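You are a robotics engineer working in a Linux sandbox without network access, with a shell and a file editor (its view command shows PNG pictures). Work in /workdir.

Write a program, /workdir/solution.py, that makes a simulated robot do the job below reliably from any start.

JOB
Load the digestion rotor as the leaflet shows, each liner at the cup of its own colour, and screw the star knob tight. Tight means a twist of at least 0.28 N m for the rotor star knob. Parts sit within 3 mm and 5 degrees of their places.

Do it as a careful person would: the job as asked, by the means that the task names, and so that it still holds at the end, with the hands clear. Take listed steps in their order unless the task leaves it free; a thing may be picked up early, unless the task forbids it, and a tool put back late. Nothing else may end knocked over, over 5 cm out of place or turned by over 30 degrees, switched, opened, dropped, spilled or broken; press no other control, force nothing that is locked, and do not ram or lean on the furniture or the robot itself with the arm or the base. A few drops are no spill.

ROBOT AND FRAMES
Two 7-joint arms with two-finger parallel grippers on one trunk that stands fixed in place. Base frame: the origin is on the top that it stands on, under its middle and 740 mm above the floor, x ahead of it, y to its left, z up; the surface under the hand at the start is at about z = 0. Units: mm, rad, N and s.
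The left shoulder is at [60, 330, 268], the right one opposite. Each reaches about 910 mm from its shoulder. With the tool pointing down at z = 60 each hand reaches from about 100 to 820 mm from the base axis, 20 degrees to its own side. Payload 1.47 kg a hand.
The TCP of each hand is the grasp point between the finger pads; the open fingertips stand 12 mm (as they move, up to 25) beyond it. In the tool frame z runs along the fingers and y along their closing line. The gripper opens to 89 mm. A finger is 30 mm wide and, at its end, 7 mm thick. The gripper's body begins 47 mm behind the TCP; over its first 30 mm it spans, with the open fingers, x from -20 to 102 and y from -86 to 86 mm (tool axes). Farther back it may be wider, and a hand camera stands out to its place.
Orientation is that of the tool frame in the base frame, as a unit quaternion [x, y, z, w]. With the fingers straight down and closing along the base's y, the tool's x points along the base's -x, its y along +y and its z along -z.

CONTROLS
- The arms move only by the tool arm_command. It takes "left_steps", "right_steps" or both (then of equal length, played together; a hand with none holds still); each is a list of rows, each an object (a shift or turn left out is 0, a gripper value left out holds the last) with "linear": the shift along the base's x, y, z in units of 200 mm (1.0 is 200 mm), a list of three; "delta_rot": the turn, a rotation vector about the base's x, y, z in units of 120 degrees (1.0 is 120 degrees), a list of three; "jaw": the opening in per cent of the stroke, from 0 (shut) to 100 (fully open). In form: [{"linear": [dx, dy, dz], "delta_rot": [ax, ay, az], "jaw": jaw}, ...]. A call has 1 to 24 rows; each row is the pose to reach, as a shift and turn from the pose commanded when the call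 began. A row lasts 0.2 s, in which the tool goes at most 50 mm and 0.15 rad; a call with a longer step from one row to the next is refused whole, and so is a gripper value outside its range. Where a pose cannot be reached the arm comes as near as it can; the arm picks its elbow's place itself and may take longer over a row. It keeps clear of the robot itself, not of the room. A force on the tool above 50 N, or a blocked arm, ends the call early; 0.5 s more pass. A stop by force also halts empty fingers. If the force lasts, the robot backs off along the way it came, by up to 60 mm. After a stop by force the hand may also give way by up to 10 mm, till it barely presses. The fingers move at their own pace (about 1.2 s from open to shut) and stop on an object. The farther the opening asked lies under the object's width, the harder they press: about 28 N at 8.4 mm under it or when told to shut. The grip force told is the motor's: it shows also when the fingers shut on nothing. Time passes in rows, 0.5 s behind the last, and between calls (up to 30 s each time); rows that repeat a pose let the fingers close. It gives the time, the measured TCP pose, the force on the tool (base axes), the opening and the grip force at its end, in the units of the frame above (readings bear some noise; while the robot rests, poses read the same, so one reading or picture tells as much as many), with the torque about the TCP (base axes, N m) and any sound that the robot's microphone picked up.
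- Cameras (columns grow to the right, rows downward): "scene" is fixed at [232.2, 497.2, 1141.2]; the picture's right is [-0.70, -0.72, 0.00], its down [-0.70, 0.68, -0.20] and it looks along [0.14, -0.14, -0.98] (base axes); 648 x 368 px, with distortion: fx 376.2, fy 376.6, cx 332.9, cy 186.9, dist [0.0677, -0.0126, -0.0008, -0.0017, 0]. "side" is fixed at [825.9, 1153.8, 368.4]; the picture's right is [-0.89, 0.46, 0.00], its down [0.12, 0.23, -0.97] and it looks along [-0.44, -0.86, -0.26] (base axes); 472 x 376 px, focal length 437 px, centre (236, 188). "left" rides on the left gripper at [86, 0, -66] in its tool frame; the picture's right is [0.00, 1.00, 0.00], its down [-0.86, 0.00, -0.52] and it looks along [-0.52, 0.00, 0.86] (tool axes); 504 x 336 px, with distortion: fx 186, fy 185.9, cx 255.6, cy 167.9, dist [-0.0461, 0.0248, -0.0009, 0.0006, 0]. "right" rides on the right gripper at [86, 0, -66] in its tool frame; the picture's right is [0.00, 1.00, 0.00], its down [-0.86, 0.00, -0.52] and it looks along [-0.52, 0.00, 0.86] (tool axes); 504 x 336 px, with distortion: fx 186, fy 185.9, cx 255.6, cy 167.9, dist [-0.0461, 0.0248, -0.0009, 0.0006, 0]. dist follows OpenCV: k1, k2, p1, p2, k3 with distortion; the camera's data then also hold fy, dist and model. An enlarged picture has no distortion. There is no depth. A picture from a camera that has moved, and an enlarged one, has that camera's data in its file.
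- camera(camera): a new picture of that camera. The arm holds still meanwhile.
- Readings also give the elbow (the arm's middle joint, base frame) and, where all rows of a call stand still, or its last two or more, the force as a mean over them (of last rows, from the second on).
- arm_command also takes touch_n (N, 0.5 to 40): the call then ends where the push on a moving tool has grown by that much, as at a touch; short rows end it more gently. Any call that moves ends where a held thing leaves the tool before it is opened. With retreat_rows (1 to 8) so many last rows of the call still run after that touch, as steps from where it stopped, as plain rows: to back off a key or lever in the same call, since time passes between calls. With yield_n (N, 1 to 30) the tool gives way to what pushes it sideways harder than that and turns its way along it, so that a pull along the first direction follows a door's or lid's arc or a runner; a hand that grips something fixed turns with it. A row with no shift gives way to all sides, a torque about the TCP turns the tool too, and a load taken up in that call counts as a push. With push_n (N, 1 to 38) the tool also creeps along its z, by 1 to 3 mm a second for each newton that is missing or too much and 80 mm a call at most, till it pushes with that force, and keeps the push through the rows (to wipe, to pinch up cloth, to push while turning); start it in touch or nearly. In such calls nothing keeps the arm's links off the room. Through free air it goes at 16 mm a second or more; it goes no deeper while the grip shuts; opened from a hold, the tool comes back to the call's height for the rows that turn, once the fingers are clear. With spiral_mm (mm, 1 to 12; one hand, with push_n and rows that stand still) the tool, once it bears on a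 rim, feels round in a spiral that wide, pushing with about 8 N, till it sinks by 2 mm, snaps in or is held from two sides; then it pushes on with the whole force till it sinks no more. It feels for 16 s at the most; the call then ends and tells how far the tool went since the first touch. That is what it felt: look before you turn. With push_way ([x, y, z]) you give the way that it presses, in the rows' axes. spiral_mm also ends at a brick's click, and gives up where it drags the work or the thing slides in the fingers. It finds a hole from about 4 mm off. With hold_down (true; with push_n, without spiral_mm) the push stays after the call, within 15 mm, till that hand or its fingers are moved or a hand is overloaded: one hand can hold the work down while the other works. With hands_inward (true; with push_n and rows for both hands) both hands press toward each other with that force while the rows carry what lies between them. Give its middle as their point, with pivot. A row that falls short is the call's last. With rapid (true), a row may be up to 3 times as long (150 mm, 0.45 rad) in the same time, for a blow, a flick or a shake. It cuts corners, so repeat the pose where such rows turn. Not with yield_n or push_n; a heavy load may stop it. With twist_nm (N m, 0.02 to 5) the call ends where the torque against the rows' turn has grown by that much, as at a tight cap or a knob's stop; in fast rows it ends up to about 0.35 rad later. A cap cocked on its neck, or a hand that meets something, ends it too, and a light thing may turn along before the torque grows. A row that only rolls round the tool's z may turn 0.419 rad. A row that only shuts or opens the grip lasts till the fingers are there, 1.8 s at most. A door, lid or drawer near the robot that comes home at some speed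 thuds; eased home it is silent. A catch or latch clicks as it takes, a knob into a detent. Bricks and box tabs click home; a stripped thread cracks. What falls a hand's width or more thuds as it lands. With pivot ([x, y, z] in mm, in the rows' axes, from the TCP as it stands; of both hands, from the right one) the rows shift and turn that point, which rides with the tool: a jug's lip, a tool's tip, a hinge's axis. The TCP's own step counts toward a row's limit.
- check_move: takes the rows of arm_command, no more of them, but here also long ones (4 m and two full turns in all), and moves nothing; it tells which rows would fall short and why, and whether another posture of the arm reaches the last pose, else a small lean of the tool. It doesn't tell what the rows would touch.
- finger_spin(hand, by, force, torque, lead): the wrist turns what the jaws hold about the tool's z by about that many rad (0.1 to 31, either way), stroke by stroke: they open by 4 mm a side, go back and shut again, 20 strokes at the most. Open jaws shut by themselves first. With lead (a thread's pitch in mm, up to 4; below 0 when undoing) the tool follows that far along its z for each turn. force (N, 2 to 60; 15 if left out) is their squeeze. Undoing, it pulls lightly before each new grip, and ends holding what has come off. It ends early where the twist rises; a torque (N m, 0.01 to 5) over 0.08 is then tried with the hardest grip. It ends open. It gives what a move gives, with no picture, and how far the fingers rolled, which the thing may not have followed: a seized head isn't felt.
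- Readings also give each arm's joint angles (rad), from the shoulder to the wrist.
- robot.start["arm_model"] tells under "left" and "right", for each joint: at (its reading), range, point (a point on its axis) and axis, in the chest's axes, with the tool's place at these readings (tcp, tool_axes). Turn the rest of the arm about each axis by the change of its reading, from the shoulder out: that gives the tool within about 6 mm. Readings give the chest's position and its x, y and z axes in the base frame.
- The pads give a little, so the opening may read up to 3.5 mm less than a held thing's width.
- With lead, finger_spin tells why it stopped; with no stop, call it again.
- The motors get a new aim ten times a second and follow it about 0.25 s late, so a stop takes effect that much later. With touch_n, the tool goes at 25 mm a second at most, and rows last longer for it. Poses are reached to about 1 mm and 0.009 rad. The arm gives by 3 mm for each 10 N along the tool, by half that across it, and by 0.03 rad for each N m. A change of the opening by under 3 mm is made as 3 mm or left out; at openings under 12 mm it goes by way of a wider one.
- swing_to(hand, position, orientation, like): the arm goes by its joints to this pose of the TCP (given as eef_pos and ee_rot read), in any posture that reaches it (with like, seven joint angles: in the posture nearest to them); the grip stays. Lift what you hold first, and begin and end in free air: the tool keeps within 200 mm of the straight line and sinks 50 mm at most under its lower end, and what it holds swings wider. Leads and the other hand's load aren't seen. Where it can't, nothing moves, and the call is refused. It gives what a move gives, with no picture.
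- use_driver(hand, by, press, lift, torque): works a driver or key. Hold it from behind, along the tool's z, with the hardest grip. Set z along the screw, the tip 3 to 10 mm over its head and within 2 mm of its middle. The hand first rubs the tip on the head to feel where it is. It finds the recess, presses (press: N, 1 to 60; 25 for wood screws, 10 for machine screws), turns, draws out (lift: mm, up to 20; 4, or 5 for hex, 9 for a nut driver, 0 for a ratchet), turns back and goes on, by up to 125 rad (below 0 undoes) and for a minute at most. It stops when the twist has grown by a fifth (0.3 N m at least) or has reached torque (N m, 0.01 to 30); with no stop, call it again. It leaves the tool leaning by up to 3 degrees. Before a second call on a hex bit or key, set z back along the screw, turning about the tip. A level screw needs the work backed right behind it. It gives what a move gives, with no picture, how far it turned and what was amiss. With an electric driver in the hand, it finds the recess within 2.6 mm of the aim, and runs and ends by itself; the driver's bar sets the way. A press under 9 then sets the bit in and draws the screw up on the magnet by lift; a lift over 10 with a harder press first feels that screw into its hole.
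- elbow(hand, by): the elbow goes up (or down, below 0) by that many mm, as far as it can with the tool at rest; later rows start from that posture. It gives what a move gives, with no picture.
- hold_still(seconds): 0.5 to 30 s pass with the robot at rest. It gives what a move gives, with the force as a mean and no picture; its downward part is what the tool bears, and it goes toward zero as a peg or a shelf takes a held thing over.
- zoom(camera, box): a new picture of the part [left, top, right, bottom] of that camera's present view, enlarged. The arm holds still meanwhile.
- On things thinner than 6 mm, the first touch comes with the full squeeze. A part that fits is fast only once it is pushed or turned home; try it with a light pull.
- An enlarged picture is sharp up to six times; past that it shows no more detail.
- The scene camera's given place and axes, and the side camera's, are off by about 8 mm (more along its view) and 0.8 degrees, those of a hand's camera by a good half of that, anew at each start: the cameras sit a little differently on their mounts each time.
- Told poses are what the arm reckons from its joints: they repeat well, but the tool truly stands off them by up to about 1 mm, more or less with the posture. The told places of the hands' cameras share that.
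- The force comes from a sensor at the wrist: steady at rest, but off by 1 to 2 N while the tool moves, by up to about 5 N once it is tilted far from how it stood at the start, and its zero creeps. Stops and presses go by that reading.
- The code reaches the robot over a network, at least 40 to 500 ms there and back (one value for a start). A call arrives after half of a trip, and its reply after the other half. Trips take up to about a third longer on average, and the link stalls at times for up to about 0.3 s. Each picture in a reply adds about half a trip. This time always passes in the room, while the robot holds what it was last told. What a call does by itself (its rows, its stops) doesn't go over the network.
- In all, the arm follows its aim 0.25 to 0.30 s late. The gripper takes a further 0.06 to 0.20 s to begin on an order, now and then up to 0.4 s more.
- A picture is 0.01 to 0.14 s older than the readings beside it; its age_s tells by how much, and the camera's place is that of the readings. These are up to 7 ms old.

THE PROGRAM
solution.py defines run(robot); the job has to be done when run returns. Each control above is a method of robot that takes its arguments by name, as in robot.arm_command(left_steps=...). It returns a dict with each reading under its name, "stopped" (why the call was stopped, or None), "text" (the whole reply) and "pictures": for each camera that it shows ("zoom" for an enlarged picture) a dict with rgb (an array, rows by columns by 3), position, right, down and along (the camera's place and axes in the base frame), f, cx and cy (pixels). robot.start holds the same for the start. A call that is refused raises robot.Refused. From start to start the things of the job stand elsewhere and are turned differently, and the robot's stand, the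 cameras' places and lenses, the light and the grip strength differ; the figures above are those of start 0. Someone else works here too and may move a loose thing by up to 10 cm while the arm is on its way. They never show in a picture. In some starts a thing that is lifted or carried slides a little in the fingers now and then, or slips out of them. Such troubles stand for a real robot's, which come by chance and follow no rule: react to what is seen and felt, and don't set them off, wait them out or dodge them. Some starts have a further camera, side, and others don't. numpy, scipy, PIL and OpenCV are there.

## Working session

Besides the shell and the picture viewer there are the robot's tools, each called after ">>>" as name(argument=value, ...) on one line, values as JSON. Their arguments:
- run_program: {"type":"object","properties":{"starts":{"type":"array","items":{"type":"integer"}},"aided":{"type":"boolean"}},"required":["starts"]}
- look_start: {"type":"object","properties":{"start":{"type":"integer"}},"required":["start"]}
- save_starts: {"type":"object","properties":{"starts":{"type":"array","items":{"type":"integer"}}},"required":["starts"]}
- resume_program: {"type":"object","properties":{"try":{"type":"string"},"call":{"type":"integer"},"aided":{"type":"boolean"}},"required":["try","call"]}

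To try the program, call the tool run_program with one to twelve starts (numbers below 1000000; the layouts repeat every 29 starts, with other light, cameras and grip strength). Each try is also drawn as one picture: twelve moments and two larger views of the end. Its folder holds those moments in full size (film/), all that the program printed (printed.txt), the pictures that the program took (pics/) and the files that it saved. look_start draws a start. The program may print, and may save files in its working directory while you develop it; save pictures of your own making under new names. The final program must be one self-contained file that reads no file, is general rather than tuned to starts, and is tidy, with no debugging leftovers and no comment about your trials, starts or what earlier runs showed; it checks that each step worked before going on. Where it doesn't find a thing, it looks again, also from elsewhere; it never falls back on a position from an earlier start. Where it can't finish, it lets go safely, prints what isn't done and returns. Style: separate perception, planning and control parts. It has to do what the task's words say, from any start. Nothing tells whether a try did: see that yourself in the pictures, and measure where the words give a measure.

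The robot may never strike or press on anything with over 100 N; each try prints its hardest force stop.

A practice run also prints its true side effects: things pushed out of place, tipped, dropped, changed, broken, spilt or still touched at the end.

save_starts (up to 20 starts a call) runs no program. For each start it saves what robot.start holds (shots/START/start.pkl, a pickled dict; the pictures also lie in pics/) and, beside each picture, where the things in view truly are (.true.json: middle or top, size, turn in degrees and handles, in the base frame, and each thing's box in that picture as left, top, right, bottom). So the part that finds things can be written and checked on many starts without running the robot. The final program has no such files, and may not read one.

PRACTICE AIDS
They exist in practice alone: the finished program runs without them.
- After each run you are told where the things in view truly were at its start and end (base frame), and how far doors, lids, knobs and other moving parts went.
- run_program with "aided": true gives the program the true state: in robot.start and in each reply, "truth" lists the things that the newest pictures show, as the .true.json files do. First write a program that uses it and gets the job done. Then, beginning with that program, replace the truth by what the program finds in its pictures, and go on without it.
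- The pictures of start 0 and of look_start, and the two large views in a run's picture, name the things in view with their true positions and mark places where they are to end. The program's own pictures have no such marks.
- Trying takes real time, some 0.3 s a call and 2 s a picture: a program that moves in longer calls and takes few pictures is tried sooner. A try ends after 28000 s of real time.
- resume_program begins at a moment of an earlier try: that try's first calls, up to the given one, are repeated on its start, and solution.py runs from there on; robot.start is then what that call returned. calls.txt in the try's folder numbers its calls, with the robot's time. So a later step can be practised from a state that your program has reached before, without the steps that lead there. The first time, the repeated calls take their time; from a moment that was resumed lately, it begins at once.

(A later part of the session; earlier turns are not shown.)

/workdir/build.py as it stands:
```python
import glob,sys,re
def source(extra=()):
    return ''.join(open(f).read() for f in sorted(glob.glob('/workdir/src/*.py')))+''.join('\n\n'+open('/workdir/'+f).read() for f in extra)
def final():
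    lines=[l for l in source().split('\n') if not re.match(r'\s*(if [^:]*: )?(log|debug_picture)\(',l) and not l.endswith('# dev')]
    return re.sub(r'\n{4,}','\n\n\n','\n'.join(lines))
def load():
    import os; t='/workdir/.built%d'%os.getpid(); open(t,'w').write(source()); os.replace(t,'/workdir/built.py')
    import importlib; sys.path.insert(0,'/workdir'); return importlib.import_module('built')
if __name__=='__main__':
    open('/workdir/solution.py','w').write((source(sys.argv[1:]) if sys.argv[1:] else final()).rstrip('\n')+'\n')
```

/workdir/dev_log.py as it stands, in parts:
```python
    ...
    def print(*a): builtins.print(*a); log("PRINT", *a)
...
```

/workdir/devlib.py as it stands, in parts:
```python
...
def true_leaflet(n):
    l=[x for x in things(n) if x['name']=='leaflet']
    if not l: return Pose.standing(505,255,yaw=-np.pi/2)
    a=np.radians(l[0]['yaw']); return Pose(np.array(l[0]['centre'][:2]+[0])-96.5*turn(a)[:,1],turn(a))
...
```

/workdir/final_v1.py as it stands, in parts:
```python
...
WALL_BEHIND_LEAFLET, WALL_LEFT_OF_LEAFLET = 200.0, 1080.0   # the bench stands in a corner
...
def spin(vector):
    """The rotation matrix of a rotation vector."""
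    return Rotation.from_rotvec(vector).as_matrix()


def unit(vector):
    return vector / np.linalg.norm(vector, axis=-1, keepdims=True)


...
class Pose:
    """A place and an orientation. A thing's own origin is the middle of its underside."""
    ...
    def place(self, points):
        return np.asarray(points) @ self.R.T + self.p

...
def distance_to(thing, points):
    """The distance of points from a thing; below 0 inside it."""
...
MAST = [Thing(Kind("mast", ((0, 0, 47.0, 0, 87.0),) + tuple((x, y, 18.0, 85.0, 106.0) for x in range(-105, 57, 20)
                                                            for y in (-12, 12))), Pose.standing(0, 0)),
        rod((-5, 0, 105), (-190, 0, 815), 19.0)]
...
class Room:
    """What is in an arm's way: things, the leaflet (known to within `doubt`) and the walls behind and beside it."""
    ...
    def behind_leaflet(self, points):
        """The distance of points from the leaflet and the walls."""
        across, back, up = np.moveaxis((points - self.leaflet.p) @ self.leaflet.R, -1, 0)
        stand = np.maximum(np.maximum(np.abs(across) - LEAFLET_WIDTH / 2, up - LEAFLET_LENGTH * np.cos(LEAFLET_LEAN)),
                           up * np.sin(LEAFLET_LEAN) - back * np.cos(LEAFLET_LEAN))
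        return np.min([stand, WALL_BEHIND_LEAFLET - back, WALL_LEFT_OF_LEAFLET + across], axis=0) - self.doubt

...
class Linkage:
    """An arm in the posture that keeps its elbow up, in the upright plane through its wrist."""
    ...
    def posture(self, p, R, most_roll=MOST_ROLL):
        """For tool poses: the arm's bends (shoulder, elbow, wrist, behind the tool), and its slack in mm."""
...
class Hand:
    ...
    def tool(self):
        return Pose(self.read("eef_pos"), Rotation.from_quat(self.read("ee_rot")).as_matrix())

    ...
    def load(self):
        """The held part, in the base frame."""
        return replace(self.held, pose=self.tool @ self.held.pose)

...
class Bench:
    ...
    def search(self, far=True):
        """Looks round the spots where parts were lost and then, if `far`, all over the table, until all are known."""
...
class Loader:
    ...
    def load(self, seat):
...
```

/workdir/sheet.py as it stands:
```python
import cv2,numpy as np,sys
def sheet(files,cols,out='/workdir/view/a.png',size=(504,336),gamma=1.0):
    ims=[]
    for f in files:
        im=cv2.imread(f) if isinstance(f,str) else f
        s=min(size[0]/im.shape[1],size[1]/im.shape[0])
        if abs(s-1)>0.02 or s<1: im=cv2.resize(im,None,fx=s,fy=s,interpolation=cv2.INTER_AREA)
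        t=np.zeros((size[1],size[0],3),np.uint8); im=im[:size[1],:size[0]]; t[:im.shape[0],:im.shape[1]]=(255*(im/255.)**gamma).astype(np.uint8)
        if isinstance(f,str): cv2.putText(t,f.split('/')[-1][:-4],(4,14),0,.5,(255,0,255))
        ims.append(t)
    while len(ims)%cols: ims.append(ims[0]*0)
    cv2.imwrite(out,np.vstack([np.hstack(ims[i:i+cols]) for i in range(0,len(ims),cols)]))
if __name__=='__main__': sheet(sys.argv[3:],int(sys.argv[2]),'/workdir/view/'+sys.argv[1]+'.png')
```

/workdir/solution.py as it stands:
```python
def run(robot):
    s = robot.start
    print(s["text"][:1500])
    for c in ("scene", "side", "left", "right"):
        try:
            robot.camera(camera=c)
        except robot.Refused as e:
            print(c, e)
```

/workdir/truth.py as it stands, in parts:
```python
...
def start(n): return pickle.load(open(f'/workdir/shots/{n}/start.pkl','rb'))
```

>>> resume_program(try="054_start186", call=359)

```text
start 186: the program ran to its end; ended at 691 s after 4 calls; force stops 0; side effects: none; picture: runs/057_start186/film.png
truly, at the start (base frame, mm): digestion rotor middle [253.0, 204.0, 84.0], turned -66.0 degrees; pressure sleeve middle [377.0, 88.0, 42.0], turned 38.0 degrees; red banded liner middle [162.0, -63.0, 52.0], turned -68.0 degrees; liner lid middle [370.0, 355.0, 14.0], turned 99.0 degrees; pressure sleeve middle [446.0, 234.0, 42.0], turned -117.0 degrees; yellow banded liner middle [196.0, -14.0, 52.0], turned 60.0 degrees; liner lid middle [563.0, 280.0, 14.0], turned 94.0 degrees; pressure sleeve middle [471.0, 166.0, 42.0], turned 122.0 degrees; green banded liner middle [322.0, -31.0, 52.0], turned -64.0 degrees; liner lid middle [192.0, 413.0, 14.0], turned -52.0 degrees; pressure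 sleeve middle [450.0, 445.0, 42.0], turned -35.0 degrees; blue banded liner middle [252.0, -96.0, 52.0], turned -78.0 degrees; liner lid middle [86.0, 147.0, 14.0], turned -91.0 degrees; rotor clamping cross middle [606.0, 464.0, 15.0], turned -144.0 degrees; rotor star knob middle [35.0, -132.0, 11.0], turned -67.0 degrees; leaflet middle [511.0, -62.0, 133.0], turned -135.0 degrees
truly, at the end (base frame, mm): digestion rotor middle [253.0, 204.0, 84.0], turned -66.0 degrees; pressure sleeve middle [201.0, 224.0, 56.0], turned -33.0 degrees; red banded liner middle [200.0, 224.0, 66.0], turned -16.0 degrees; liner lid middle [201.0, 224.0, 124.0], turned -41.0 degrees; pressure sleeve middle [234.0, 151.0, 56.0], turned 172.0 degrees; yellow banded liner middle [234.0, 151.0, 66.0], turned 57.0 degrees; liner lid middle [274.0, 256.0, 124.0], turned 84.0 degrees; pressure sleeve middle [306.0, 184.0, 56.0], turned 110.0 degrees; green banded liner middle [306.0, 184.0, 66.0], turned -30.0 degrees; liner lid middle [306.0, 184.0, 124.0], turned -113.0 degrees; pressure sleeve middle [273.0, 256.0, 56.0], turned -16.0 degrees; blue banded liner middle [273.0, 256.0, 66.0], turned 20.0 degrees; liner lid middle [234.0, 151.0, 124.0], turned -61.0 degrees; rotor clamping cross middle [254.0, 203.0, 138.0], turned 114.0 degrees; rotor star knob middle [35.0, -132.0, 11.0], turned -67.0 degrees; leaflet middle [511.0, -62.0, 133.0], turned -135.0 degrees
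time: 688.7
left_eef_pos: [-328.4, 555.5, 499.8]
left_ee_rot: [0.26, 0.966, 0.001, 0.001]
left_contact_force: [0.7, -0.3, 0.5]
left_mean force: [0.56, -0.24, 0.46]
left_moment: [0.05, 0.12, 0.0]
left_finger_gap: 57.6
left_finger_force: 0.0
left_joint angles: [-2.246, 0.101, -0.419, 1.121, 0.045, 1.93, -0.031]
left_elbow: [-5.0, 376.9, 554.9]
right_eef_pos: [253.3, 202.7, 264.7]
right_ee_rot: [0.883, -0.47, 0.001, 0.001]
right_contact_force: [-0.7, -0.2, -0.1]
right_mean force: [-0.66, -0.17, -0.09]
right_moment: [0.02, -0.12, -0.02]
right_finger_gap: 56.1
right_finger_force: 0.1
right_joint angles: [1.866, 0.417, -0.81, 1.527, 0.305, 1.33, 2.005]
right_elbow: [52.2, -174.1, 521.1]
right joints allow a turn about the tool's z of: [1.396, -5.236]
chest position: [0.3, -0.0, 268.0]
chest axes: [[1.0, 0.0, 0.0], [0.0, 1.0, 0.0], [0.0, 0.0, 1.0]]
```

```bash
cd /workdir && ls runs/056_start186/pics runs/057_start186/pics; python3 sheet.py a 2 runs/056_start186/pics/*.png
```

```text
runs/056_start186/pics:
409_scene.json
409_scene.png
410_side.json
410_side.png
411_left.json
411_left.png
412_right.json
412_right.png

runs/057_start186/pics:
408_scene.json
408_scene.png
409_side.json
409_side.png
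410_left.json
410_left.png
411_right.json
411_right.png
```

View /workdir/view/a.png

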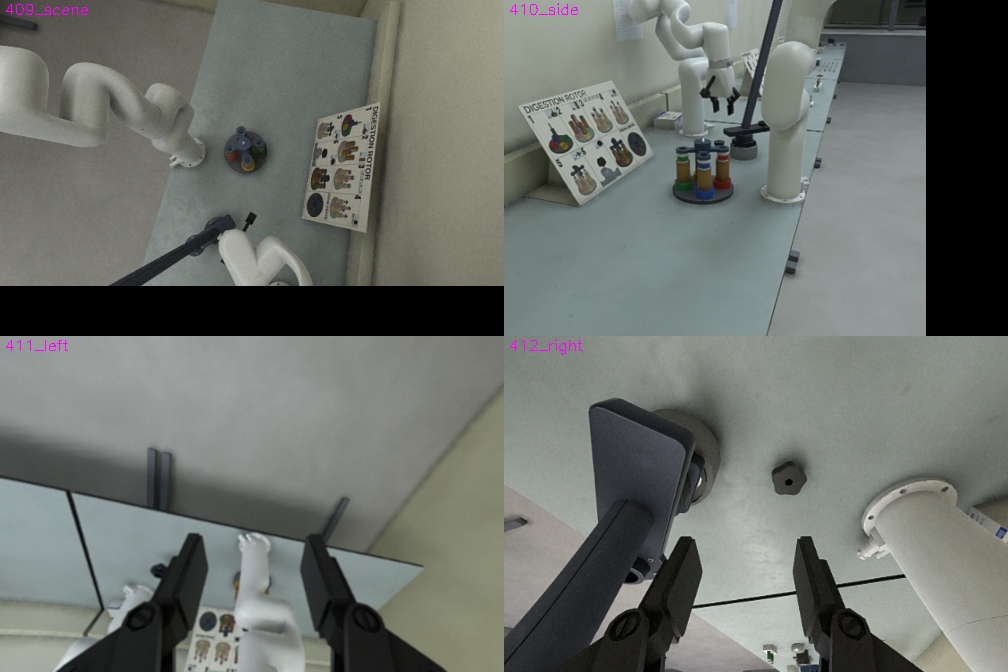

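```bash
cd /workdir && cp final_v1.py solution.py && cat devlib.py; python3 - <<'EOF'
import pickle, numpy as np
np.set_printoptions(precision=3, suppress=True, linewidth=200)
s=pickle.load(open('shots/12/start.pkl','rb'))
for side in ('left','right'):
    m=s['arm_model'][side]
    for k,v in m.items(): print(side,k,np.array(v).tolist())
print(s['chest position'])
EOF
ls runs | wc -l; ls runs/*/log.txt | wc -l
```

```text
import build; build.load()
from built import *
import json,pickle,glob,os
from truth import things,start
from sheet import sheet
np.set_printoptions(precision=2,suppress=True,linewidth=170)
def kind_of(name):
    for k in (LID,SLEEVE,CROSS,KNOB,LINER):
        if name.endswith(k.name): return k
    return ROTOR if name=='digestion rotor' else None
def true_things(n):
    out=[]
    for t in things(n):
        k=kind_of(t['name'])
        if k: out.append(Thing(k,Pose.standing(*t['centre'][:2],yaw=np.radians(t['yaw']+(45 if k in (ROTOR,CROSS) else 0))),t['name'].split()[0] if k is LINER else None))
    return out
def true_leaflet(n):
    l=[x for x in things(n) if x['name']=='leaflet']
    if not l: return Pose.standing(505,255,yaw=-np.pi/2)
    a=np.radians(l[0]['yaw']); return Pose(np.array(l[0]['centre'][:2]+[0])-96.5*turn(a)[:,1],turn(a))
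def draw(pic,ts,others=(),im=None):
    im=np.ascontiguousarray(pic.rgb[...,::-1]).copy() if im is None else im
    for t in ts:
        P,_=outline(pic,t,others)
        for u in pic.project(t.pose.place(P)): cv2.circle(im,(int(u[0]*8),int(u[1]*8)),5,(255,0,255),-1,cv2.LINE_AA,3)
        u=pic.project(t.pose.p); cv2.putText(im,f'{t.kind.name} {t.score:.2f} {t.colour or ""}',(int(np.clip(u[0],0,400)),int(np.clip(u[1],24,330))),0,.4,(0,255,255))
    return im
def pic_files(d):
    calls=[int(l.split()[0]) for l in open(d+'/calls.txt') if l.split()[-1] in ('zoom','camera') and l[0].isdigit()]
    files=sorted((f[:-5] for f in os.listdir(d+'/pics') if f.endswith('.json') and not f.startswith('000') and 'true' not in f),key=lambda f:int(f.split('_')[0]))
    return dict(zip(calls,files))
def mount_of(d,side):
    import re
    r=np.zeros(6)
    for l in open(d+'/log.txt'):
        m=re.search(r'calibration %s \[(.*?)\] \[(.*?)\]'%side,l)
        if m: r=np.concatenate([np.array(m.group(1).split(),float)*1e-3,np.array(m.group(2).split(),float)])
    return r
def pic_of(d,call,side='left'):
    name=pic_files(d)[call]
    j=json.load(open(f'{d}/pics/{name}.json')); j['rgb']=cv2.imread(f'{d}/pics/{name}.png')[...,::-1].copy(); return Picture(j,mount_of(d,side))
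CAM_IN_TOOL=None
def tool_of(pic,n=0,side='left'):
    s=start(n); t=Pose(np.array(s[side+'_eef_pos']),Rotation.from_quat(s[side+'_ee_rot']).as_matrix())
    return t.inverse()@Picture(s['pictures'][side]).told
left at [-0.89675, -0.41242, 0.26128, 2.17119, 0.10577, 1.37131, 2.46458]
left range [[-3.05433, 3.05433], [-2.02458, 2.05949], [-3.05433, 3.05433], [-0.05236, 3.15905], [-3.05433, 3.05433], [-1.65806, 3.10669], [-3.05433, 3.05433]]
left point [[60.0, 330.0, 0.0], [60.0, 330.0, 0.0], [-13.3, 238.2, 268.5], [26.3, 266.1, 288.8], [304.9, 479.7, 296.5], [304.9, 479.7, 296.5], [364.1, 527.3, 199.5]]
left axis [[0.0, 0.0, -1.0], [-0.7813, 0.6242, 0.0], [0.2502, 0.3131, -0.9162], [-0.607, 0.7879, 0.1036], [-0.7637, -0.6144, 0.1982], [-0.6268, 0.7792, 0.0001], [0.0001, -0.0001, 1.0]]
left slides [False, False, False, False, False, False, False]
left tcp [364.1, 527.4, 49.7]
left tool_axes [[-1.0, -0.0004, 0.0001], [-0.0004, 1.0, 0.0001], [-0.0001, 0.0001, -1.0]]
right at [0.71611, 0.29932, 0.07924, 1.57219, -0.02461, 1.27165, -2.34014]
right range [[-3.05433, 3.05433], [-2.02458, 2.05949], [-3.05433, 3.05433], [-0.05236, 3.15905], [-3.05433, 3.05433], [-1.65806, 3.10669], [-3.05433, 3.05433]]
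right point [[60.0, -330.0, 0.0], [60.0, -330.0, 0.0], [125.2, -273.3, 280.0], [160.2, -237.3, 264.6], [405.7, 12.3, 237.5], [405.7, 12.3, 237.5], [458.7, 66.7, 140.5]]
right axis [[0.0, 0.0, 1.0], [-0.6565, 0.7544, 0.0], [0.2224, 0.1935, 0.9556], [-0.7114, 0.7024, 0.0233], [0.6663, 0.6847, -0.2952], [-0.7167, 0.6974, -0.0001], [-0.0003, -0.0004, -1.0]]
right slides [False, False, False, False, False, False, False]
right tcp [458.6, 66.6, -9.3]
right tool_axes [[-1.0, 0.0024, 0.0003], [0.0024, 1.0, -0.0004], [-0.0003, -0.0004, -1.0]]
[0.1, 0.1, 268.0]
174
138
```

```bash
cd /workdir && cat > t_elbow.py <<'EOF'
from devlib import *
import re
def fk(s, side, q):
    m=s['arm_model'][side]; T=Pose(np.array(s['chest position']),np.eye(3)); pts=[];axes=[]
    for at,p,a,x in zip(m['at'],np.array(m['point']),np.array(m['axis']),q):
        pts.append(T.place(p)); axes.append(T.R@a)
        R=spin(unit(a)*(x-at)); T=T@Pose(p-R@p,R)
    return np.array(pts),np.array(axes),T@Pose(np.array(m['tcp']),np.array(m['tool_axes']).T)
if __name__=='__main__':
    rows=[]
    for f in sorted(glob.glob('runs/*/log.txt')):
        n=int(f.split('start')[1].split('/')[0]); s=start(n%29); L=true_leaflet(n%29)
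        for l in open(f):
            m=re.search(r'(\d+) (arrived|swung) (left|right) \[(.*?)\]',l)
            if not m: continue
            q=np.array(m.group(4).split(),float); P,A,tool=fk(s,m.group(3),q)
            loc=lambda p:(p-L.p)@L.R
            wall=lambda p:min(WALL_BEHIND_LEAFLET-loc(p)[1],WALL_LEFT_OF_LEAFLET+loc(p)[0])
            arm=Linkage(s['arm_model'][m.group(3)],Pose(np.array(s['chest position']),np.eye(3)))
            pl=arm.posture(tool.p,tool.R)[0][1]
            rows.append((wall(P[3]),wall(pl),wall(P[5]),f[5:-8],m.group(1),m.group(2),m.group(3),q,A[3]@L.R[:,1]))
    rows.sort(key=lambda r:r[0]); print(len(rows))
    for r in rows[:45]: print('%.0f plan %.0f wrist %.0f'%r[:3],*r[3:-1],'%.2f'%r[-1])
    print()
    rows.sort(key=lambda r:r[2])
    for r in rows[:15]: print('%.0f plan %.0f wrist %.0f'%r[:3],*r[3:-1],'%.2f'%r[-1])
    s=start(12);L=true_leaflet(12);P,A,t=fk(s,'right',[2.046, -0.754, -0.506, 2.78, -0.225, 1.112, 1.309]);print(P,A[3],t.p,200-((P-L.p)@L.R)[:,1],A[3]@L.R[:,1],L.p,L.yaw)
EOF
python3 t_elbow.py; cp final_v1.py solution.py
```

```text
Traceback (most recent call last):
  File "/workdir/t_elbow.py", line 12, in <module>
    n=int(f.split('start')[1].split('/')[0]); s=start(n%29); L=true_leaflet(n%29)
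                                                ~~~~~^^^^^^
  File "/workdir/truth.py", line 9, in start
    def start(n): return pickle.load(open(f'/workdir/shots/{n}/start.pkl','rb'))
                                     ~~~~^^^^^^^^^^^^^^^^^^^^^^^^^^^^^^^^^^^^^^
FileNotFoundError: [Errno 2] No such file or directory: '/workdir/shots/24/start.pkl'
```

```bash
cd /workdir && ls shots | tr '\n' ' '; cat truth.py; sed -i 's/n=int(f.split(.start.)\[1\].split(.\/.)\[0\]); s=start(n%29); L=true_leaflet(n%29)/n=int(f.split("start")[1].split("\/")[0]); k=[int(x) for x in os.listdir("shots") if int(x)%29==n%29 and os.path.exists(f"shots\/{x}\/start.pkl")]\n        if not k: print("no",n); continue\n        s=start(k[0]); L=true_leaflet(k[0])/' t_elbow.py && python3 t_elbow.py; cp final_v1.py solution.py
```

```text
0 1 10 1010 1014 1016 1020 1021 1025 1029 1036 1039 1043 1045 1049 1050 1054 1058 1065 1068 1074 1097 11 1103 12 13 14 15 152 153 16 161 17 18 19 2 20 2000 2001 2002 2003 2004 2005 2006 2007 2008 2009 2010 2011 2012 2013 2014 2015 2016 2017 2018 2019 2020 2021 2022 2023 2024 2025 2026 2027 2028 2029 2030 2031 2032 2033 2035 2036 2037 2038 2039 2040 2041 2042 2043 2044 2045 2046 2047 2048 2049 2050 2051 2052 2053 2054 2055 2056 2057 2058 2059 21 22 23 25 26 27 28 29 3 30 31 32 33 34 35 36 37 38 39 4 5 6 7 8 9 import json,glob,pickle,os
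import numpy as np
def things(n):
    out=[]
    for f in sorted(glob.glob(f'/workdir/shots/{n}/pics/*.true.json')):
        for t in json.load(open(f))['things']:
            if not any(o['name']==t['name'] and o['centre']==t['centre'] for o in out): out.append(t)
    return out
def start(n): return pickle.load(open(f'/workdir/shots/{n}/start.pkl','rb'))
3095
85 plan 148 wrist 303 045_start154 370 arrived right [-1.45  0.73  2.78  2.82 -0.14  1.36  0.35] -0.78
93 plan 101 wrist 327 045_start163 511 arrived right [ 2.28 -0.62  0.13  1.57  0.1   2.18 -0.18] 0.05
95 plan 102 wrist 328 036_start125 398 arrived right [ 2.17 -0.63  0.17  1.57  0.12  2.19 -0.24] -0.05
97 plan 101 wrist 329 036_start134 474 swung right [ 2.52 -0.61  0.04  1.58  0.02  2.17 -0.05] 0.21
97 plan 101 wrist 329 036_start134 474 arrived right [ 2.52 -0.61  0.04  1.58  0.02  2.17 -0.05] 0.21
101 plan 104 wrist 334 053_start183 401 arrived right [ 2.51 -0.6   0.04  1.57  0.03  2.18 -0.06] 0.19
114 plan 109 wrist 322 036_start134 473 swung right [ 1.8  -0.61  0.03  1.57  0.01  2.18 -0.15] -0.49
117 plan 120 wrist 352 045_start148 4 swung right [ 2.52 -0.61  0.04  1.58  0.02  2.17 -0.05] 0.16
117 plan 120 wrist 352 045_start148 4 arrived right [ 2.52 -0.61  0.04  1.58  0.02  2.17 -0.05] 0.16
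121 plan 148 wrist 310 036_start125 378 arrived right [ 1.47 -0.7  -0.15  2.82 -0.02  1.35  0.23] -0.84
122 plan 120 wrist 357 053_start177 4 swung right [ 2.19 -0.6   0.03  1.57  0.02  2.18 -0.04] -0.18
122 plan 120 wrist 357 053_start177 4 arrived right [ 2.19 -0.6   0.03  1.57  0.02  2.18 -0.04] -0.18
123 plan 102 wrist 337 045_start154 390 arrived right [-0.15  0.62  3.    1.57 -0.11  2.19  0.2 ] 0.50
124 plan 127 wrist 356 045_start152 4 swung right [ 2.52 -0.61  0.04  1.57  0.02  2.17 -0.05] 0.16
124 plan 127 wrist 356 045_start152 4 arrived right [ 2.52 -0.61  0.04  1.57  0.02  2.17 -0.05] 0.16
124 plan 127 wrist 356 053_start181 4 swung right [ 2.52 -0.61  0.04  1.57  0.03  2.17 -0.05] 0.16
124 plan 127 wrist 356 053_start181 4 arrived right [ 2.52 -0.61  0.04  1.57  0.03  2.17 -0.05] 0.16
128 plan 131 wrist 361 045_start156 4 swung right [ 2.52 -0.61  0.04  1.57  0.02  2.17 -0.05] 0.14
128 plan 131 wrist 361 045_start156 4 arrived right [ 2.52 -0.61  0.04  1.57  0.02  2.17 -0.05] 0.14
128 plan 131 wrist 361 053_start185 4 swung right [ 2.52 -0.61  0.04  1.57  0.03  2.18 -0.05] 0.14
128 plan 131 wrist 361 053_start185 4 arrived right [ 2.52 -0.61  0.04  1.57  0.03  2.18 -0.05] 0.14
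139 plan 135 wrist 337 045_start148 3 swung right [ 1.78 -0.61  0.02  1.57  0.01  2.17 -1.05] -0.56
151 plan 147 wrist 347 045_start156 3 swung right [ 1.79 -0.61  0.02  1.57  0.02  2.17 -1.03] -0.57
153 plan 116 wrist 354 052_start170 2 arrived right [ 1.58 -0.64  0.2   1.57  0.14  2.2  -0.28] -0.61
154 plan 147 wrist 318 053_start183 380 arrived right [ 1.28 -0.69  0.04  2.82  0.08  1.36  0.12] -0.86
156 plan 151 wrist 344 053_start185 3 swung right [ 1.73 -0.61  0.02  1.57  0.01  2.17 -1.09] -0.61
158 plan 156 wrist 332 053_start181 3 swung right [ 1.63 -0.61  0.01  1.57  0.01  2.18 -1.23] -0.68
160 plan 237 wrist 125 036_start136 526 arrived right [ 0.88 -0.64 -0.2   1.57 -0.14  2.2   0.28] -0.99
160 plan 116 wrist 357 041_start142 2 arrived right [ 1.47 -0.65  0.23  1.57  0.17  2.2  -0.34] -0.65
161 plan 156 wrist 332 045_start152 3 swung right [ 1.6  -0.61  0.02  1.57  0.01  2.18 -1.26] -0.70
166 plan 118 wrist 357 041_start141 2 arrived right [ 1.46 -0.65  0.23  1.57  0.18  2.21 -0.34] -0.69
171 plan 165 wrist 315 053_start177 3 swung right [ 1.44 -0.6   0.02  1.57  0.01  2.17 -1.25] -0.80
176 plan 155 wrist 394 045_start163 3 arrived right [ 1.51 -0.44  0.22  1.46  0.11  2.11 -0.16] -0.59
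188 plan 248 wrist 302 036_start134 346 arrived right [ 0.32  0.43  0.82  1.51 -0.32  1.33  2.4 ] -0.90
197 plan 249 wrist 306 036_start134 349 arrived right [ 0.39  0.41  0.73  1.51 -0.28  1.33  0.93] -0.92
203 plan 196 wrist 246 036_start134 472 swung right [ 0.92 -0.6   0.02  1.57  0.02  2.18 -0.29] -0.99
205 plan 202 wrist 433 036_start136 417 arrived right [ 1.45 -0.12  0.12  2.41  0.02  0.85  0.09] -0.67
210 plan 248 wrist 307 036_start134 384 arrived right [ 0.51  0.37  0.56  1.52 -0.2   1.31 -1.84] -0.95
215 plan 250 wrist 313 036_start134 354 arrived right [ 0.56  0.36  0.51  1.52 -0.17  1.31 -2.09] -0.95
215 plan 277 wrist 381 053_start183 368 arrived right [ 0.54  0.53  0.82  1.39 -0.38  1.39  2.43] -0.82
216 plan 240 wrist 351 036_start136 407 arrived right [ 0.78  0.38  0.37  1.47 -0.14  1.33 -2.11] -0.92
216 plan 214 wrist 280 036_start134 471 swung right [ 0.94 -0.28  0.02  1.76  0.01  1.67 -0.27] -0.98
218 plan 278 wrist 382 053_start183 373 arrived right [ 0.56  0.52  0.79  1.39 -0.37  1.38 -0.54] -0.82
221 plan 250 wrist 313 036_start134 370 arrived right [ 0.63  0.36  0.41  1.59 -0.15  1.23 -0.61] -0.96
221 plan 222 wrist 198 036_start1039 3 swung right [ 0.69 -0.25 -0.01  1.32 -0.01  2.07 -1.54] -1.00

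160 plan 237 wrist 125 036_start136 526 arrived right [ 0.88 -0.64 -0.2   1.57 -0.14  2.2   0.28] -0.99
230 plan 236 wrist 143 040_start165 430 arrived right [ 0.39 -0.6  -0.02  1.57 -0.01  2.18  0.02] -0.94
231 plan 217 wrist 169 040_start165 3 arrived right [ 0.41 -0.61  0.04  1.57  0.03  2.18 -0.07] -0.96
272 plan 272 wrist 171 036_start1039 6 swung right [ 0.33 -0.6   0.    1.57  0.01  2.18 -0.01] -0.91
272 plan 272 wrist 171 036_start1039 6 arrived right [ 0.33 -0.6   0.    1.57  0.01  2.18 -0.01] -0.91
260 plan 216 wrist 178 036_start136 1 arrived right [ 0.2  -0.62  0.12  1.57  0.09  2.18 -0.17] -0.90
298 plan 272 wrist 179 041_start138 2 arrived right [ 0.14 -0.61  0.08  1.57  0.06  2.18 -0.11] -0.84
290 plan 213 wrist 179 053_start179 3 arrived right [-0.07 -0.64  0.22  1.57  0.16  2.2  -0.33] -0.79
291 plan 272 wrist 181 052_start172 2 arrived right [ 0.2  -0.61  0.06  1.58  0.04  2.17 -0.08] -0.87
302 plan 272 wrist 181 052_start167 2 arrived right [ 0.12 -0.62  0.09  1.58  0.06  2.17 -0.13] -0.83
299 plan 273 wrist 182 053_start183 2 arrived right [ 0.15 -0.61  0.08  1.57  0.05  2.17 -0.1 ] -0.84
248 plan 248 wrist 183 036_start1039 4 swung right [ 0.5  -0.54  0.    1.54  0.01  2.14 -0.78] -0.96
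321 plan 289 wrist 186 052_start2014 6 arrived right [ 0.07 -0.62  0.1   1.58  0.08  2.18 -0.15] -0.78
319 plan 287 wrist 187 041_start147 3 arrived right [ 0.07 -0.61  0.1   1.57  0.08  2.18 -0.15] -0.79
315 plan 280 wrist 187 052_start173 2 arrived right [ 0.06 -0.61  0.11  1.57  0.08  2.18 -0.15] -0.80
[[  60.1  -329.9   268.  ]
 [  60.1  -329.9   268.  ]
 [ 151.9  -508.26  481.61]
 [ 159.21 -466.86  513.09]
 [  94.4  -135.82  415.52]
 [  94.4  -135.82  415.52]
 [  66.    -67.68  316.89]] [-0.94 -0.09  0.33] [ 46.41 -77.14 168.68] [232.9  232.9   41.87  65.98 345.88 345.88 414.15] -0.603457486977162 [442.76   6.24   0.  ] -2.356194490192345
```

```bash
cd /workdir && cat > t_mast.py <<'EOF'
from t_elbow import *
rows=[];flips=Counter();tot=Counter()
for f in sorted(glob.glob('runs/0[3-9]*/log.txt')):
    n=int(f.split("start")[1].split("/")[0]); k=[int(x) for x in os.listdir("shots") if int(x)%29==n%29 and os.path.exists(f"shots/{x}/start.pkl")]
    s=start(k[0]); L=true_leaflet(k[0])
    for l in open(f):
        m=re.search(r'(\d+) (arrived|swung) (left|right) \[(.*?)\]',l)
        if not m: continue
        q=np.array(m.group(4).split(),float); P,A,tool=fk(s,m.group(3),q)
        tot[f]+=1; flips[f]+=abs(q[2])>2
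        corner=P[5]+A[4]*((P[3]-P[5])@A[4])
        d=lambda a,b: distance_to(MAST[1],np.linspace(a,b,12)).min()
        lf=lambda a,b: Room([],L).behind_leaflet(np.linspace(a,b,12)).min()
        rows.append((d(P[3],corner),d(corner,P[5]),d(P[5],P[6]),d(P[1],P[2]),lf(corner,P[5]),lf(P[5],P[6]),f[5:-8],m.group(1),m.group(2),m.group(3),q))
for key,name in ((lambda r:min(r[:4]),'mast'),(lambda r:min(r[4:6]),'leaflet')):
    rows.sort(key=key); print(name)
    for r in rows[:14]: print('%.0f %.0f %.0f %.0f | %.0f %.0f'%r[:6],*r[6:])
print({k[5:-8]:v for k,v in flips.items() if v}, len(tot))
EOF
python3 t_mast.py; cp final_v1.py solution.py
```

```text
mast
284 94 92 327 | 436 344 041_start147 266 arrived left [ 1.07 -0.07  0.57  2.31  0.04  0.89 -0.22]
290 103 98 327 | 432 339 052_start153 384 arrived left [ 1.17 -0.1   0.43  2.39  0.06  0.85  0.38]
290 106 102 327 | 431 336 053_start182 364 arrived left [ 1.13 -0.1   0.46  2.38  0.06  0.85  0.37]
304 117 109 327 | 244 400 036_start136 417 arrived right [ 1.45 -0.12  0.12  2.41  0.02  0.85  0.09]
120 120 432 111 | 622 560 053_start184 53 arrived right [-0.86 -1.19 -0.15  2.56 -0.14  1.76 -1.94]
268 115 116 327 | 401 311 041_start157 336 arrived left [ 1.05  0.1   0.58  2.18 -0.07  0.88 -1.36]
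476 163 115 327 | 596 510 045_start152 303 arrived left [ 1.59 -0.79  0.31  2.81  0.11  1.43 -0.35]
481 167 117 327 | 589 508 053_start181 299 arrived left [ 1.76 -0.77  0.14  2.82  0.02  1.42 -0.24]
283 125 123 327 | 407 324 053_start176 323 arrived left [0.62 0.04 0.98 2.19 0.12 1.06 0.75]
432 173 125 327 | 540 437 052_start168 203 arrived left [ 1.23 -0.71  0.28  2.68  0.2   1.16 -0.73]
442 179 128 327 | 537 436 040_start139 202 arrived left [ 1.32 -0.7   0.19  2.68  0.14  1.15 -0.68]
289 134 129 327 | 414 323 041_start142 339 arrived left [ 0.96 -0.07  0.56  2.31  0.12  1.05  0.34]
464 189 131 327 | 549 451 045_start156 204 arrived left [ 1.42 -0.75  0.11  2.72  0.08  1.17 -0.37]
449 185 133 327 | 554 452 053_start185 209 arrived left [ 1.24 -0.78  0.26  2.72  0.2   1.19 -0.21]
leaflet
478 296 223 327 | 48 327 045_start163 511 arrived right [ 2.28 -0.62  0.13  1.57  0.1   2.18 -0.18]
483 298 223 327 | 50 328 036_start125 398 arrived right [ 2.17 -0.63  0.17  1.57  0.12  2.19 -0.24]
467 290 221 327 | 54 329 036_start134 474 swung right [ 2.52 -0.61  0.04  1.58  0.02  2.17 -0.05]
467 290 221 327 | 54 329 036_start134 474 arrived right [ 2.52 -0.61  0.04  1.58  0.02  2.17 -0.05]
465 288 220 327 | 57 334 053_start183 401 arrived right [ 2.51 -0.6   0.04  1.57  0.03  2.18 -0.06]
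467 291 222 327 | 74 352 045_start148 4 swung right [ 2.52 -0.61  0.04  1.58  0.02  2.17 -0.05]
467 291 222 327 | 74 352 045_start148 4 arrived right [ 2.52 -0.61  0.04  1.58  0.02  2.17 -0.05]
474 283 200 327 | 76 322 036_start134 473 swung right [ 1.8  -0.61  0.03  1.57  0.01  2.18 -0.15]
474 273 186 327 | 79 357 053_start177 4 swung right [ 2.19 -0.6   0.03  1.57  0.02  2.18 -0.04]
474 273 186 327 | 79 357 053_start177 4 arrived right [ 2.19 -0.6   0.03  1.57  0.02  2.18 -0.04]
467 293 223 327 | 80 356 045_start152 4 swung right [ 2.52 -0.61  0.04  1.57  0.02  2.17 -0.05]
467 293 223 327 | 80 356 045_start152 4 arrived right [ 2.52 -0.61  0.04  1.57  0.02  2.17 -0.05]
467 293 224 327 | 80 356 053_start181 4 swung right [ 2.52 -0.61  0.04  1.57  0.03  2.17 -0.05]
467 293 224 327 | 80 356 053_start181 4 arrived right [ 2.52 -0.61  0.04  1.57  0.03  2.17 -0.05]
{'045_start154': np.int64(7)} 62
```

```bash
cd /workdir && cat > t_dev.py <<'EOF'
from t_elbow import *
s=start(12);L=true_leaflet(12)
arm=Linkage(s['arm_model']['right'],Pose(np.array(s['chest position']),np.eye(3)))
def show(q):
    P,A,t=fk(s,'right',q); corner=P[5]+A[4]*((P[3]-P[5])@A[4]); w=lambda p:200-((p-L.p)@L.R)[1]
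    pl=arm.posture(t.p,t.R)[0][1]
    print(q,'elbow',P[3],'plan',pl,'dev %.0f'%np.linalg.norm(pl-P[3]),'wall: plan %.0f elbow %.0f corner %.0f'%(w(pl),w(P[3]),w(corner)))
show([2.046, -0.754, -0.506, 2.78, -0.225, 1.112, 1.309])
show([1.866, 0.417, -0.81, 1.527, 0.305, 1.33, 2.005])
show([2.187, -0.674, -0.237, 2.805, -0.349, 1.319, -0.442])
show([-1.45,0.73,2.78,2.82,-0.14,1.36,0.35])
show([ 2.28,-0.62,0.13,1.57,0.1,2.18,-0.18])
# spread of deviation at arrivals
rows=[]
for f in sorted(glob.glob('runs/05*/log.txt')):
    for l in open(f):
        m=re.search(r'(\d+) (arrived|swung) (left|right) \[(.*?)\]',l)
        if m:
            q=np.array(m.group(4).split(),float); P,A,t=fk(s,m.group(3),q)
            a=Linkage(s['arm_model'][m.group(3)],Pose(np.array(s['chest position']),np.eye(3)))
            pl=a.posture(t.p,t.R)[0][1]
            rows.append((np.linalg.norm(pl-P[3]),distance_to(MAST[1],pl)))
rows=np.array(rows); print(np.percentile(rows[:,0],[50,90,99,100]), np.percentile(rows[:,1],[0,1,5,10,25,50]))
EOF
python3 t_dev.py; cp final_v1.py solution.py; grep -c "elbow\]" runs/05[23]*/log.txt | head -30; grep -h "elbow\]" runs/053*/log.txt | head -3
```

```text
[2.046, -0.754, -0.506, 2.78, -0.225, 1.112, 1.309] elbow [ 159.21 -466.86  513.09] plan [  52.6  -468.87  531.2 ] dev 108 wall: plan 140 elbow 66 corner 81
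[1.866, 0.417, -0.81, 1.527, 0.305, 1.33, 2.005] elbow [  52.33 -173.58  521.28] plan [ 107.99 -198.04  530.62] dev 62 wall: plan 292 elbow 349 corner 376
[2.187, -0.674, -0.237, 2.805, -0.349, 1.319, -0.442] elbow [ 152.82 -439.48  528.85] plan [ 110.56 -458.13  531.93] dev 46 wall: plan 107 elbow 90 corner 126
[-1.45, 0.73, 2.78, 2.82, -0.14, 1.36, 0.35] elbow [  97.63 -485.33  519.14] plan [  23.9  -470.14  528.14] dev 76 wall: plan 159 elbow 96 corner 108
[2.28, -0.62, 0.13, 1.57, 0.1, 2.18, -0.18] elbow [ 138.23 -431.39  536.78] plan [ 167.85 -391.54  538.62] dev 50 wall: plan 113 elbow 106 corner 61
[ 20.3   64.28  84.7  111.08] [ 95.39 244.93 297.95 318.2  350.98 365.99]
runs/052_start153/log.txt:10
runs/052_start166/log.txt:8
runs/052_start167/log.txt:11
runs/052_start168/log.txt:8
runs/052_start169/log.txt:12
runs/052_start170/log.txt:6
runs/052_start171/log.txt:8
runs/052_start172/log.txt:11
runs/052_start173/log.txt:8
runs/052_start2014/log.txt:14
runs/052_start2017/log.txt:7
runs/052_start2044/log.txt:8
runs/053_start174/log.txt:2
runs/053_start175/log.txt:7
runs/053_start176/log.txt:11
runs/053_start177/log.txt:8
runs/053_start178/log.txt:11
runs/053_start179/log.txt:17
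runs/053_start180/log.txt:11
runs/053_start181/log.txt:10
runs/053_start182/log.txt:9
runs/053_start183/log.txt:17
runs/053_start184/log.txt:19
runs/053_start185/log.txt:7
131     [call 131 elbow] None 
143     [call 143 elbow] None 
  8     [call 8 elbow] None 
```

```bash
cd /workdir && cat t_seq.py; cat ed.py; cat build.py
```

```text
from devlib import *
import built,time,sys
built.log=lambda *a:None
class Fake:
    def __init__(s,n): s.start=start(n)
def set_tool(h,tool):
    h.reading=dict(h.reading); h.reading[h.side+'_eef_pos']=tool.p; h.reading[h.side+'_ee_rot']=Rotation.from_matrix(tool.R).as_quat(); h.reading[h.side+'_elbow']=h.arm.posture(tool.p,tool.R)[0][1]
def bench_of(n,noise=1.0):
    rng=np.random.default_rng(n)
    s=start(n)
    for k,v in s['pictures'].items(): pass
    b=Bench(Fake(n)); T=true_things(n)
    for t in T: t.pose=t.pose.shifted(np.append(rng.normal(0,noise,2),0))
    b.rotor=[t for t in T if t.kind is ROTOR][0]; b.loose=[t for t in T if t.kind is not ROTOR]; b.leaflet=true_leaflet(n); b.doubt=6; b.colours=list(HUES); b.table=[t.pose.p for t in b.loose]
    b.hands.sort(key=lambda hand: level_distance(hand.arm.shoulder, b.rotor.pose.p))
    return b
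def take(b,h):
    b.hand,b.idle=sorted(b.hands,key=lambda o:o is not h)
    for k,g in enumerate(b.berths(b.idle)[:12]):
        if plan_way(b.idle.arm,b.room(h.shape()),b.idle.tool,g,b.idle.skin()) is not None: set_tool(b.idle,g); break
    else: print('NO PARK')
    if k: print('berth',k)
def way(b,goal):
    h=b.hand; w=plan_way(h.arm,b.room(),h.tool,goal,h.skin()); set_tool(h,goal); return '' if w is not None else '!NOWAY'
if __name__=='__main__':
  for n in (map(int,sys.argv[1:]) if len(sys.argv)>1 else range(29)):
    if n==24: continue
    t0=time.time(); b=bench_of(n); take(b,b.hands[0]); L=Loader(b); out=[]
    set_tool(b.hand,viewing_pose(b.hand.arm,b.room(),b.rotor.pose.p,350,0,b.hand.skin()))
    for seat in L.seats():
        for i in range(3):
            plan=L.best_plan(seat,list(filter(seat.takes,b.loose)))
            if plan is None: out.append(f'{seat.kind.name}:NONE'); break
            if plan.hand is not b.hand: take(b,plan.hand)
            h=b.hand; h.reading[h.side+'_finger_gap']=GRIPS[seat.kind].width+14
            w=way(b,plan.tool.raised(OVER_PARTS))
            lean=round(np.degrees(np.arccos(-plan.tool.R[2,2])))
            b.loose.remove(plan.part); h.held=replace(plan.part,pose=plan.tool.inverse()@plan.part.pose); h.reading[h.side+'_finger_gap']=GRIPS[seat.kind].width
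            if plan.direct:
                o=L.put_options(h,seat,h.held,plan.width)
                w+=way(b,o[0][1].raised(seat.hover-(o[0][1]@h.held.pose).p[2]))
            else:
                h.width=plan.width; tool=L.set_down_pose(); w+=way(b,tool.raised(OVER_PARTS)); b.loose.append(carried(tool,[h.held])[0])
            if h is not b.hands[0] or plan.worth<7 or w or lean>10: out.append(f'{seat.kind.name}:{"" if h is b.hands[0] else "OTHER "}{plan.worth:.0f} l{lean} z{plan.tool.p[2]:.0f}{"" if plan.direct else " relay"}{w}')
            h.held=None
            if plan.direct: b.loaded[seat]=replace(plan.part,pose=seat.pose); break
    room=b.room(); knob=b.assembly()[Seat(KNOB)] if Seat(KNOB) in b.loaded else None
    if knob:
        room.things=[t for t in room.things if t.kind is not KNOB]; g=pick_poses(b.hand.arm,room,knob,0.,13.,70.)
        out.append(str(g and free_turns(b.hand.arm,room,g[0][1])))
    print(n,[(h.side[0],polar(h.arm,b.berths(h)[0])[:3].round(1).tolist()) for h in b.hands],out,'%.0fs'%(time.time()-t0),flush=True)
def sub(f,a,b,n=1):
    p='/workdir/src/'+f; s=open(p).read(); assert s.count(a)>=1,(f,a); assert n==0 or s.count(a)==1,('many',f,a); open(p,'w').write(s.replace(a,b))
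def between(f,a,b,new):
    "replace from the start of a up to (not including) b"
    p='/workdir/src/'+f; s=open(p).read(); assert s.count(a)==1,(f,a,s.count(a)); i=s.index(a); j=len(s) if b is None else s.index(b,i+1); open(p,'w').write(s[:i]+new+s[j:])
import glob,sys,re
def source(extra=()):
    return ''.join(open(f).read() for f in sorted(glob.glob('/workdir/src/*.py')))+''.join('\n\n'+open('/workdir/'+f).read() for f in extra)
def final():
    lines=[l for l in source().split('\n') if not re.match(r'\s*(if [^:]*: )?(log|debug_picture)\(',l) and not l.endswith('# dev')]
    return re.sub(r'\n{4,}','\n\n\n','\n'.join(lines))
def load():
    import os; t='/workdir/.built%d'%os.getpid(); open(t,'w').write(source()); os.replace(t,'/workdir/built.py')
    import importlib; sys.path.insert(0,'/workdir'); return importlib.import_module('built')
if __name__=='__main__':
    open('/workdir/solution.py','w').write((source(sys.argv[1:]) if sys.argv[1:] else final()).rstrip('\n')+'\n')
```

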